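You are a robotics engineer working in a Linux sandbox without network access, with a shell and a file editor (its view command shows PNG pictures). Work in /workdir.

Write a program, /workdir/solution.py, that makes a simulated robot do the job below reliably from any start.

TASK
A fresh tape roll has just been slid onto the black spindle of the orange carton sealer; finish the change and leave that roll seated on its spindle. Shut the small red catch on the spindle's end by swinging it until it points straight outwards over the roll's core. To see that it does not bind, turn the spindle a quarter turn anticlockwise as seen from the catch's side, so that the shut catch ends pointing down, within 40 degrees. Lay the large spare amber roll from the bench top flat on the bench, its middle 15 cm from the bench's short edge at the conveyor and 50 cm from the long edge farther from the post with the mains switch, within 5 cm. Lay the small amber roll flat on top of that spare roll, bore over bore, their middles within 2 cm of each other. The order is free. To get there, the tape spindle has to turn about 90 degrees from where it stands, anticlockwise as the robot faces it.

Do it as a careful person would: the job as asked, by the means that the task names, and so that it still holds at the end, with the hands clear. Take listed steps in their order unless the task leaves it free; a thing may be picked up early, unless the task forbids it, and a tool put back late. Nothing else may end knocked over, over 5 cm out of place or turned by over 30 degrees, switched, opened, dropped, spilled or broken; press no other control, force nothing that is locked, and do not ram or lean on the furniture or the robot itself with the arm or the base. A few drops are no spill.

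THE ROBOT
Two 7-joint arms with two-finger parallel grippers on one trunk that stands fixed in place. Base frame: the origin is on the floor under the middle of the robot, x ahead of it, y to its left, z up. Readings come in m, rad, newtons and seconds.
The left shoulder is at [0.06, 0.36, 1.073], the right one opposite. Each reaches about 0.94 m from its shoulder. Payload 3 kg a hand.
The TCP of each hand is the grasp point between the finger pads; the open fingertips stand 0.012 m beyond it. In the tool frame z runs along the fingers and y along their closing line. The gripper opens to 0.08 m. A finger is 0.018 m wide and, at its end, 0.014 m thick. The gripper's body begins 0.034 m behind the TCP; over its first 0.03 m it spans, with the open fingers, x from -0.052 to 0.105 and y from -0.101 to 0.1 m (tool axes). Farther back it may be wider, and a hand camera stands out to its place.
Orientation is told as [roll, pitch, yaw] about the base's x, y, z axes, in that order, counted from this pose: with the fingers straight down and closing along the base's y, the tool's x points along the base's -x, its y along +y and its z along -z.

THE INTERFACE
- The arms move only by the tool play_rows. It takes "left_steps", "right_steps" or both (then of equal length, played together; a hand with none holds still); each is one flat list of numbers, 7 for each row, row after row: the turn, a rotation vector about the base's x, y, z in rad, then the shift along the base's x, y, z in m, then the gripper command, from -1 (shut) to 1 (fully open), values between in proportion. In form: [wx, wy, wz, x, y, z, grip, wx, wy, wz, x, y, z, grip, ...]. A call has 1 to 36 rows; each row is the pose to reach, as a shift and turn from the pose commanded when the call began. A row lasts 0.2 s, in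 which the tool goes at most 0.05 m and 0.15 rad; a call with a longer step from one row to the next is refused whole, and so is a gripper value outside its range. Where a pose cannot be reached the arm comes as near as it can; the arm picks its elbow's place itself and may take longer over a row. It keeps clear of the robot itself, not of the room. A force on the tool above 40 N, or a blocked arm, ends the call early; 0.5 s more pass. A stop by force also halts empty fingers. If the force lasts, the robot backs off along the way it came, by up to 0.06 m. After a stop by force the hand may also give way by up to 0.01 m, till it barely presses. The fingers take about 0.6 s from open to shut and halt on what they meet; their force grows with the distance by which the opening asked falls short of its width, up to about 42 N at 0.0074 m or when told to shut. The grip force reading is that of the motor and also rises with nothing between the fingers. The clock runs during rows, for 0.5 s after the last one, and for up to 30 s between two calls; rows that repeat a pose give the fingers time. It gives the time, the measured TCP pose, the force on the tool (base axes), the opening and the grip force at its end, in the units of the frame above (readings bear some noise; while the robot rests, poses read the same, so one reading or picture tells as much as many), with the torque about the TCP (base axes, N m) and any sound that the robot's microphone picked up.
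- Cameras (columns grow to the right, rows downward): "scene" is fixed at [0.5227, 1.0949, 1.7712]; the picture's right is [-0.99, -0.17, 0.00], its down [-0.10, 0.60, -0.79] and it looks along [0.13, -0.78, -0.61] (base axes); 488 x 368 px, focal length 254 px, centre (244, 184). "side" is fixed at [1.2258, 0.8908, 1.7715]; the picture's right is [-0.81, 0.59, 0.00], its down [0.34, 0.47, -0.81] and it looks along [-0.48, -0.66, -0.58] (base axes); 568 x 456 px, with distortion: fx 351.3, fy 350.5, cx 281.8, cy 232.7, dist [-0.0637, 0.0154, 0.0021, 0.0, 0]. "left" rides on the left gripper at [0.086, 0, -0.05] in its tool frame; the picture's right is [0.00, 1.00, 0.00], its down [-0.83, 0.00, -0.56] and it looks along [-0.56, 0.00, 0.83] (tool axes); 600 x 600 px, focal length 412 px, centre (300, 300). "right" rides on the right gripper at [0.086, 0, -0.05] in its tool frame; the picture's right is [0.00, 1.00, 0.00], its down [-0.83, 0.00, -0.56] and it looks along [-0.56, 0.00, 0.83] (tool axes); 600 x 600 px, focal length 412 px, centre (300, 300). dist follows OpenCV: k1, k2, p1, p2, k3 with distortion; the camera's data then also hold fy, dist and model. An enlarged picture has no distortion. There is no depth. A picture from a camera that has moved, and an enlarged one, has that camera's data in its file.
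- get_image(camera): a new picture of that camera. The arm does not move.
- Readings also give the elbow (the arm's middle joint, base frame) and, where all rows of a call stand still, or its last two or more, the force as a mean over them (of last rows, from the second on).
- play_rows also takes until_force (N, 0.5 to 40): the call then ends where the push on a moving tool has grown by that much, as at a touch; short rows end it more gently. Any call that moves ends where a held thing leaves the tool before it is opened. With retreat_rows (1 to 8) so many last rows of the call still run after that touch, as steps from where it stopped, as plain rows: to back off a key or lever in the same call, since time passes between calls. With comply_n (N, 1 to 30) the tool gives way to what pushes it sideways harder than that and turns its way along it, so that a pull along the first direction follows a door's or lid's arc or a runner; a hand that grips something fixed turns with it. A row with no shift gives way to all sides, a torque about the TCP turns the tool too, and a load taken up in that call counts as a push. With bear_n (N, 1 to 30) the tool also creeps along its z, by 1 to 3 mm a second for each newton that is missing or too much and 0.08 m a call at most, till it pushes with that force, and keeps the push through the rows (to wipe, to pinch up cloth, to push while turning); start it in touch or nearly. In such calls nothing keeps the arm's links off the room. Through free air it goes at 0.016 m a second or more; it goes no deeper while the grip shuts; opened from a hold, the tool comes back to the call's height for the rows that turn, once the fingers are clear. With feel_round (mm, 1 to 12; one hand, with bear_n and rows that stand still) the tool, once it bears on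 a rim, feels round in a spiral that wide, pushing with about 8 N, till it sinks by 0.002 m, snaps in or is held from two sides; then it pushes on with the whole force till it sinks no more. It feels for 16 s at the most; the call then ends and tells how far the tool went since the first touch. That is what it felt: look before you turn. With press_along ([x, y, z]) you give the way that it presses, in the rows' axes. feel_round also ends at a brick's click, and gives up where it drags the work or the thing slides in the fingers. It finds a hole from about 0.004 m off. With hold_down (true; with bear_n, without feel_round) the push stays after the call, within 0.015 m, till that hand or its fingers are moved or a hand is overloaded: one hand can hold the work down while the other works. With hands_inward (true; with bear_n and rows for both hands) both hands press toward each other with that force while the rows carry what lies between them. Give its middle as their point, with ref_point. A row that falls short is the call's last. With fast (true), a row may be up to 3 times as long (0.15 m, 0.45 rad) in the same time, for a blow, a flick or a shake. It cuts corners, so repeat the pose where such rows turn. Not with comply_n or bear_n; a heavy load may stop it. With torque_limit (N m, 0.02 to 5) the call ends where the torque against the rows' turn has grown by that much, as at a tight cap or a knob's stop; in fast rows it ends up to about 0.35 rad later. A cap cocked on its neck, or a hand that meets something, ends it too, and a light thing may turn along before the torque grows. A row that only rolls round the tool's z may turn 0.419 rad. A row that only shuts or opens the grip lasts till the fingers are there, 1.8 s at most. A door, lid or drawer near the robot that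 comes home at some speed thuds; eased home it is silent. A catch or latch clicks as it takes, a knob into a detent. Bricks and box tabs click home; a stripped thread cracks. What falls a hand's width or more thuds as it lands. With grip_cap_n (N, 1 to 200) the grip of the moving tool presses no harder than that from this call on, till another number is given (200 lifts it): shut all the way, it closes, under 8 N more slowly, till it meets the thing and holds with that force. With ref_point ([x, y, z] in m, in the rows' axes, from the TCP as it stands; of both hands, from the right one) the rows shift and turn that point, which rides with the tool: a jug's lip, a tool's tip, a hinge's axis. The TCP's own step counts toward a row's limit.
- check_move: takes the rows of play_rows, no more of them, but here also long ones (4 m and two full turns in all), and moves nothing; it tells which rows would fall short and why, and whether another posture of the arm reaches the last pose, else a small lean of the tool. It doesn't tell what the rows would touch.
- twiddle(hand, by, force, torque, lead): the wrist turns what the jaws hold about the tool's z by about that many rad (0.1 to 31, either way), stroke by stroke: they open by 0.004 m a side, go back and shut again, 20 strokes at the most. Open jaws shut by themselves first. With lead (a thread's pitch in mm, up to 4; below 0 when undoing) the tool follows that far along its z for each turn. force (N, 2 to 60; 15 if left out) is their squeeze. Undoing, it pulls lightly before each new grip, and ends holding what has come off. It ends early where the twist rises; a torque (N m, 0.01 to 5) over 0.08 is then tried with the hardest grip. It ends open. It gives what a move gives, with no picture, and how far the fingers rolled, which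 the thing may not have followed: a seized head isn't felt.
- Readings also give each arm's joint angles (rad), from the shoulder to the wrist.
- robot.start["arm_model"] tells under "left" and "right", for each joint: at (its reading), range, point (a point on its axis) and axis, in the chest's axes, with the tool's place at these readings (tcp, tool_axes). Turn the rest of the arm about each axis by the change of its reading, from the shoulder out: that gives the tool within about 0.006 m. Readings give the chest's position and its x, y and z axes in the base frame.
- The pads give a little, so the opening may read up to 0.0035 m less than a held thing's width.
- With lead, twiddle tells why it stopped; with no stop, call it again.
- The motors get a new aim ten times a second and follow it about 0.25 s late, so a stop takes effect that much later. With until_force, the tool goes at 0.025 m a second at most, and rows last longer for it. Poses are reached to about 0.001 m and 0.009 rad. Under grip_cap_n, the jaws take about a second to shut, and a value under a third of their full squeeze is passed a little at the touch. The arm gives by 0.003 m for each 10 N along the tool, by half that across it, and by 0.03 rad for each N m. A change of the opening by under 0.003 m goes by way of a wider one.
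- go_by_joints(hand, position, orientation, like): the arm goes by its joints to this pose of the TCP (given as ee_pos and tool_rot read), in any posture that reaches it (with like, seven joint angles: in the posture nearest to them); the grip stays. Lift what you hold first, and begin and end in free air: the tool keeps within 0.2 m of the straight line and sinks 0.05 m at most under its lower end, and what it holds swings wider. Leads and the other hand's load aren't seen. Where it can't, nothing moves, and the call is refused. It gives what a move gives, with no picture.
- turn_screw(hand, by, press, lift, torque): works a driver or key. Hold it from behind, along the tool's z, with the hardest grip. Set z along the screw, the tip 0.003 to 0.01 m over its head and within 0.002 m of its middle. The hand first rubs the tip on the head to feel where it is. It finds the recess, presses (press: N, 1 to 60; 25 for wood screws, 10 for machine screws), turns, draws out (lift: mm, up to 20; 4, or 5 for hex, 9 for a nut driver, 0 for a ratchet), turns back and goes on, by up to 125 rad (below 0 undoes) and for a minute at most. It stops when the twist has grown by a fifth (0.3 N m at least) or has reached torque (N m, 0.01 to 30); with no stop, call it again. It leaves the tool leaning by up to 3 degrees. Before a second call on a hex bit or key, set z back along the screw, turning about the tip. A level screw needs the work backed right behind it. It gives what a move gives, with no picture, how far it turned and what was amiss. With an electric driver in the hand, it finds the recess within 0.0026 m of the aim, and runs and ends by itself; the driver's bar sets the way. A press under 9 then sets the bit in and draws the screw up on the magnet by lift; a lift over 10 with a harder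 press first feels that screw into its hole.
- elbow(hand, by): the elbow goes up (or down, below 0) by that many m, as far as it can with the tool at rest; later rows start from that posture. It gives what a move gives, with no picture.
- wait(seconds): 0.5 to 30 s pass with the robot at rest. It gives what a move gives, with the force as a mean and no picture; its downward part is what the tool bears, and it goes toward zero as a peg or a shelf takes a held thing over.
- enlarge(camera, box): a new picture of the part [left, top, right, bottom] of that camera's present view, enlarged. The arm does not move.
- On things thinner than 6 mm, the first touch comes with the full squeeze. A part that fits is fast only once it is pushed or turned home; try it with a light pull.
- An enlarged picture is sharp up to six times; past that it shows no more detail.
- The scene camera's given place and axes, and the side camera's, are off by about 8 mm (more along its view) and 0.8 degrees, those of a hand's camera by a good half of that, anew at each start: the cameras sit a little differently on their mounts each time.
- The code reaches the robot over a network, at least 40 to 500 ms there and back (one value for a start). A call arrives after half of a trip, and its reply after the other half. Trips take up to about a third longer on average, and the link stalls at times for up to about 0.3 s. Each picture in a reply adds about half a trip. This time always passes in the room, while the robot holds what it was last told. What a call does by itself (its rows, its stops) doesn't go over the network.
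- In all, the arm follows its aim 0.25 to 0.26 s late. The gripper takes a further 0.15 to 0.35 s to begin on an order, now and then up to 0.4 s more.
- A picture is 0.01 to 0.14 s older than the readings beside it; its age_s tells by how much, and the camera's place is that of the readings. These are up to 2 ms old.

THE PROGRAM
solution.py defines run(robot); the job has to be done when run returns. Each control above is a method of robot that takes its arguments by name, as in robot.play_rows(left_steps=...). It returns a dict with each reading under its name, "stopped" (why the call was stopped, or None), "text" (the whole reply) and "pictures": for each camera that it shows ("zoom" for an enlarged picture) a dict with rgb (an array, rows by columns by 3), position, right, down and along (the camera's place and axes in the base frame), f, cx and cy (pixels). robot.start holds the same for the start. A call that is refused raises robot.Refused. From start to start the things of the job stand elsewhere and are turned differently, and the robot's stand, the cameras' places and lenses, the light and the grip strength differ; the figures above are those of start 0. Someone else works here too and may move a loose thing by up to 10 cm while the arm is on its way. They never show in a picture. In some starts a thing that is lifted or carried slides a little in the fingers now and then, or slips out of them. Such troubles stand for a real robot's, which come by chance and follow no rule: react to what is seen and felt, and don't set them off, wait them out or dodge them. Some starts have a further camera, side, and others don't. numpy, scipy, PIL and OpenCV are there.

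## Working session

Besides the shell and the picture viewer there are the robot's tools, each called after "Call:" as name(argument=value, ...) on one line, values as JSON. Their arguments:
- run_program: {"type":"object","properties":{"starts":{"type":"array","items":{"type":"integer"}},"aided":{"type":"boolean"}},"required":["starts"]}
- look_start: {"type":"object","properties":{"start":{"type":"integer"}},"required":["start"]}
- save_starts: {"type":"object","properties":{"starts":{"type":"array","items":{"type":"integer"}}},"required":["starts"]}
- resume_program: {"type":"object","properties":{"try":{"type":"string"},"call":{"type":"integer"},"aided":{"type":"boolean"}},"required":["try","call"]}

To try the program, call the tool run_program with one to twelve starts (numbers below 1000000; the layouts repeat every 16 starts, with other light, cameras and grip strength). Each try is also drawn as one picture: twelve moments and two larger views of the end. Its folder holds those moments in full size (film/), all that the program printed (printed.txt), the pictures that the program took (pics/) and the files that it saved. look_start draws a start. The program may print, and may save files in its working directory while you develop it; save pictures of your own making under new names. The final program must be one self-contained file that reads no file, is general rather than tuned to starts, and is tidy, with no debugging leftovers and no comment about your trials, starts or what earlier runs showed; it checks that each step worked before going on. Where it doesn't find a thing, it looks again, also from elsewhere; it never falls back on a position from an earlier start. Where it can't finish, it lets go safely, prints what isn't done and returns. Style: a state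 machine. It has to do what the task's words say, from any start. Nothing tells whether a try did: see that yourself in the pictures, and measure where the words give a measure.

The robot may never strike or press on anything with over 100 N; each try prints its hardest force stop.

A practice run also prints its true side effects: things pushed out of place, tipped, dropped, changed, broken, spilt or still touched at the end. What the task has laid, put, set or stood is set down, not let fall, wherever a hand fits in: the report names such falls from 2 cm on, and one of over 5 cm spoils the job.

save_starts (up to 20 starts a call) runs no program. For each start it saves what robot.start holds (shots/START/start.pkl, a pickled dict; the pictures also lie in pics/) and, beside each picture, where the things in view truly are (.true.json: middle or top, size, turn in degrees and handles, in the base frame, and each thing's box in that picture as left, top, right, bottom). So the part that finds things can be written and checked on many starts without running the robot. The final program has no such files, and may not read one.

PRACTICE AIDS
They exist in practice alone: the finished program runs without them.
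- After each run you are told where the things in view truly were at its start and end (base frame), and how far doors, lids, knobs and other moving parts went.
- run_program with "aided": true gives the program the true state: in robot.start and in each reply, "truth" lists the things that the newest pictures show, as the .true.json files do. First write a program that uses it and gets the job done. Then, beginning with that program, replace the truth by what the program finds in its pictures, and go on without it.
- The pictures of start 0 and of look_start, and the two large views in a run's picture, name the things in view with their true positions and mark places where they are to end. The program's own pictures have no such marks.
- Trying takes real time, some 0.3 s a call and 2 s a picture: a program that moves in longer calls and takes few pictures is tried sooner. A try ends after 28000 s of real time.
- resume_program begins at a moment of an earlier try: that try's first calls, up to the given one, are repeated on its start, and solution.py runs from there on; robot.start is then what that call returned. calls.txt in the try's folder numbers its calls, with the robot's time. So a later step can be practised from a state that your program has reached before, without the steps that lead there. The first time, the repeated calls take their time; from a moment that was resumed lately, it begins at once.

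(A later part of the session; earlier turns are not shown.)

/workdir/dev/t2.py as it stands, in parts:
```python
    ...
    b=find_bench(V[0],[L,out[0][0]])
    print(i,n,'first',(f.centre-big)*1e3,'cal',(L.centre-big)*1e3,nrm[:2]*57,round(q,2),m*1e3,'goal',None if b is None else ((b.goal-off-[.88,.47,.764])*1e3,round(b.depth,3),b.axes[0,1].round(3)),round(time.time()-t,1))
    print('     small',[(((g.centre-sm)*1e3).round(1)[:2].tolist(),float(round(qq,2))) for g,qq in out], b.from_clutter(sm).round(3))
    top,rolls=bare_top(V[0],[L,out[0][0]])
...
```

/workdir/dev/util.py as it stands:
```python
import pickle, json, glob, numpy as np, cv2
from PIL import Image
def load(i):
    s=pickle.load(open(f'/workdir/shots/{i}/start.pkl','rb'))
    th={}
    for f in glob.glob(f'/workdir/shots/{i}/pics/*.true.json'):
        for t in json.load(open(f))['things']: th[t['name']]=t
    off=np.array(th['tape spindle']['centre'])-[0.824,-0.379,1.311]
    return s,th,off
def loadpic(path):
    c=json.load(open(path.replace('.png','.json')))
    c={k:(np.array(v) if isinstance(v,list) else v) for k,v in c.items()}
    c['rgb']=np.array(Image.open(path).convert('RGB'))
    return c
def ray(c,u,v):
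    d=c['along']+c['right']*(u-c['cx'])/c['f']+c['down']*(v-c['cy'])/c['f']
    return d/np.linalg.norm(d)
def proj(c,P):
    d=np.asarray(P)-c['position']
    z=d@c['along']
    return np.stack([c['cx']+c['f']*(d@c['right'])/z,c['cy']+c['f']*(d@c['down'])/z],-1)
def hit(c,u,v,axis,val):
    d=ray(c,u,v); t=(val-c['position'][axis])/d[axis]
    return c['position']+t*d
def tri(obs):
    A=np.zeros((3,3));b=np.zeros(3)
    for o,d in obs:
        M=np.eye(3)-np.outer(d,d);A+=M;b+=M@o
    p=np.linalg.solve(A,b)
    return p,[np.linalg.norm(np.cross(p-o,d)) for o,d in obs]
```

View /workdir/pics/a.png

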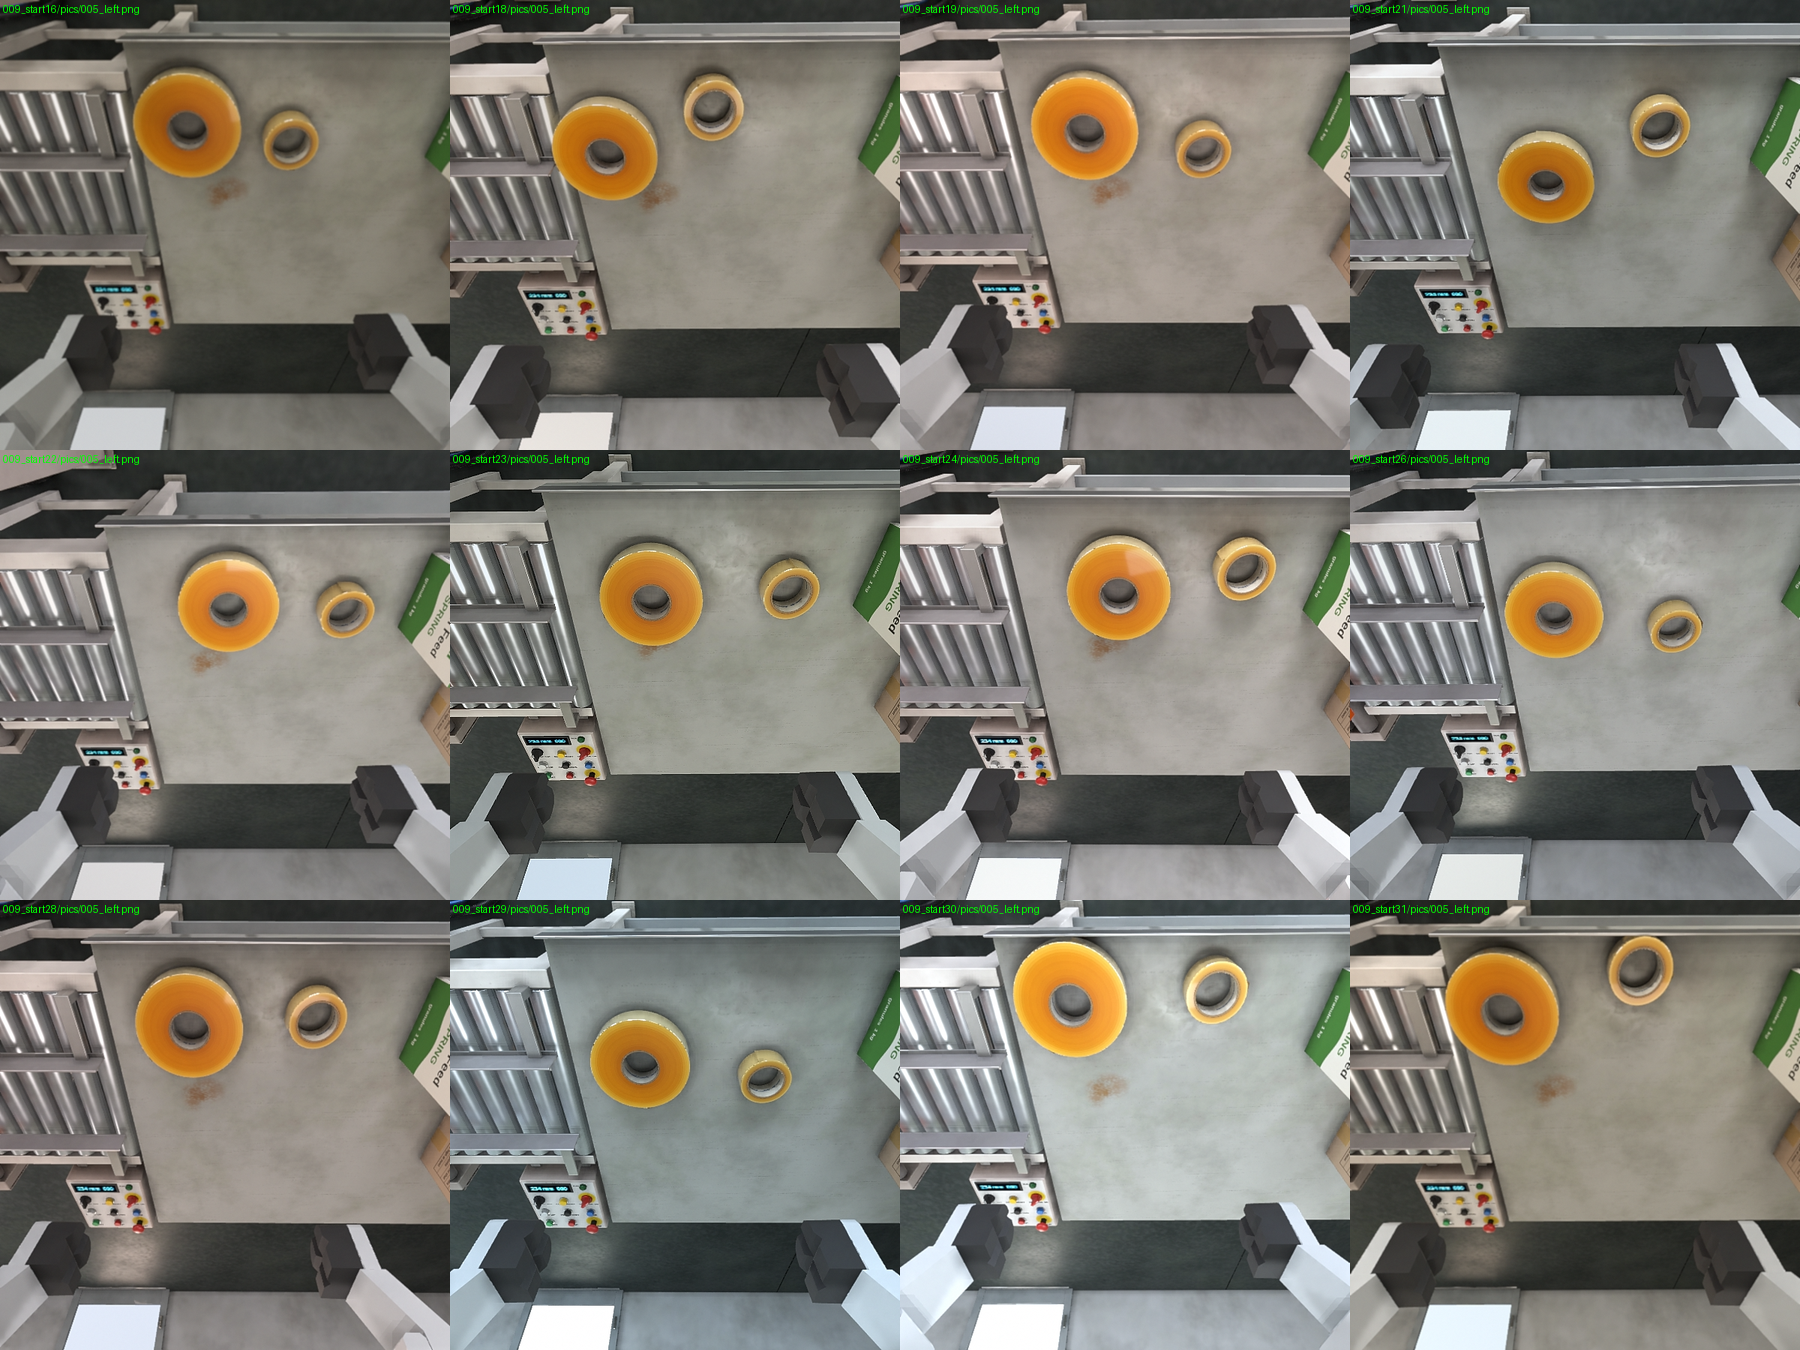

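```bash
cd /workdir/dev; sed -i 's/b.from_clutter(sm).round(3)/round(b.from_clutter(sm),3)/; s/round(b.depth,3),b.axes\[0,1\].round(3))/float(round(b.depth,3)),float(b.axes[0,1].round(3)))/' t2.py; python3 t2.py
```

```text
16 5 first [ 7.7  2.9 -6.3] cal [1.9 1.1 0.5] [ 0.2 -0.3] 0.99 [-3.7  1.3 -7.2  1.8  2.9  1. ] goal (array([-3.1,  2.1,  0.5]), 0.872, 0.0) 4.4
     small [([1.9, 1.8], 1.0), ([1.9, 2.5], 1.0), ([0.8, 1.8], 0.95), ([1.3, 1.8], 0.99), ([1.1, 1.5], 1.0)] inf
18 5 first [0.3 0.8 8.1] cal [-1.7  0.3 -0.4] [ 0.2 -0.1] 0.98 [-2.6 -2.   9.9  8.8  1.5  0.3] goal (array([-9. ,  0.4, -0.4]), 0.877, -0.009) 6.4
     small [([-2.9, -0.0], 0.71), ([-2.7, 0.2], 1.0), ([-2.4, -0.0], 0.99), ([-2.7, 0.3], 1.0), ([87.2, -211.6], 0.6)] 0.319
19 5 first [ 0.2  4.9 -8.9] cal [ 1.2 -0.7 -0.4] [ 0.3 -0. ] 1.0 [ -0.4   5.5  -2.3  -0.3 -10.2   1.6] goal (array([-6.7, -0.5, -0.4]), 0.875, -0.004) 5.0
     small [([0.0, -1.1], 1.0), ([0.5, -0.0], 1.0), ([0.4, -0.5], 0.94), ([0.8, -0.8], 1.0), ([-45.8, -242.5], 0.6)] 0.229
21 5 first [ 7.2 -8.7  2.5] cal [1.2 0.1 0.9] [ 0.1 -0. ] 1.0 [ 7.4 -5.5  0.6  0.4  1.3  0.5] goal (array([-3.8, -0.1,  0.9]), 0.876, -0.004) 4.6
     small [([0.5, -0.2], 0.92), ([0.4, -0.3], 1.0), ([1.2, 0.4], 1.0), ([0.7, -0.0], 1.0), ([124.1, -228.8], 0.6)] 0.214
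22 5 first [ 6.8  1.7 -6.4] cal [-0.4 -1.2  0.2] [ 0.2 -0. ] 0.96 [-3.1  2.1 -4.5  5.7 -0.4  2.2] goal (array([-7. , -1. ,  0.2]), 0.875, -0.009) 4.3
     small [([-1.1, -1.6], 1.0), ([-0.8, -0.2], 1.0), ([-0.9, -0.9], 1.0), ([-0.9, -0.9], 0.99), ([-14.5, -251.2], 0.6)] 0.131
23 5 first [ 2.3 -4.  -3.3] cal [ 0.8 -1.4 -0.1] [ 0.1 -0.1] 1.0 [ 1.2  0.5 -0.3 -0.6  0.4  5.3] goal (array([-5.1, -2.1, -0.1]), 0.876, -0.004) 4.4
     small [([1.3, -1.3], 1.0), ([1.9, -0.3], 0.99), ([16.7, -283.5], 0.64), ([1.4, -1.2], 1.0), ([16.8, -283.3], 0.6)] 0.146
24 5 first [13.1  2.  -8.8] cal [ 1.1 -1.5 -0.4] [ 0.2 -0.1] 1.0 [-1.2 -1.6 -9.8  4.5 -2.5 -6.6] goal (array([-3.9, -3.1, -0.4]), 0.877, -0.009) 3.6
     small [([0.8, -1.8], 1.0), ([1.5, -0.8], 0.99), ([1.2, -1.4], 0.99), ([1.2, -1.2], 0.99), ([48.2, -248.5], 0.6)] 0.155
26 5 first [ -1.2   5.2 -10.7] cal [-2.  -0.  -1.1] [ 0.3 -0.1] 0.93 [  1.3  -1.   -4.2 -10.1 -12.1   9. ] goal (array([-6.9, -0.5, -1.1]), 0.88, -0.009) 3.3
     small [([-2.9, -0.1], 1.0), ([-2.3, 1.4], 1.0), ([-2.8, 0.2], 0.93), ([-2.5, 0.6], 1.0), ([-40.1, -267.0], 0.6)] inf
28 5 first [ 5.2 -8.5 -9.5] cal [-1.7 -1.7 -0.4] [0.3 0. ] 0.96 [  9.   -3.6  -8.7  -4.4  -1.9 -10. ] goal (array([-7.8, -1.9, -0.4]), 0.873, -0.004) 4.0
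     small [([-2.0, -2.2], 0.79), ([-1.4, -1.4], 1.0), ([-1.4, -1.7], 0.86), ([-1.5, -1.5], 1.0), ([17.3, -249.6], 0.61)] 0.187
29 5 first [-2.   4.1 -3.1] cal [-0.2  2.   0.3] [-0.  -0.1] 0.98 [ 1.4  2.1  1.5 -2.4 -6.   0.1] goal (array([-6.1,  1.3,  0.3]), 0.873, -0.004) 3.4
     small [([-0.4, 2.3], 1.0), ([-0.3, 3.4], 1.0), ([-0.2, 2.4], 0.95), ([-0.3, 2.7], 0.99), ([-37.3, -270.0], 0.6)] 0.201
30 5 first [ -0.5  -1.5 -11.2] cal [ 0.4 -1.4 -0.1] [ 0.2 -0.1] 0.94 [ 1.   3.6 -6.4 -7.  -5.   5.9] goal (array([-3.5, -3.3, -0.1]), 0.879, -0.004) 4.8
     small [([0.5, -1.8], 0.84), ([1.1, -0.5], 1.0), ([0.9, -1.2], 0.81), ([0.9, -1.0], 1.0), ([19.3, -269.3], 0.6)] 0.204
31 5 first [-6.1 -5.8 -0.9] cal [ 0.6 -1.   0.3] [ 0.2 -0.1] 1.0 [ 1.1  1.2  3.2 -7.9  4.1  2.8] goal (array([-7.2, -0.7,  0.3]), 0.877, -0.009) 3.4
     small [([0.1, -0.9], 0.81), ([-0.3, -0.9], 1.0), ([0.1, -1.3], 1.0), ([-0.2, -1.0], 1.0), ([73.5, -250.9], 0.6)] 0.268
```

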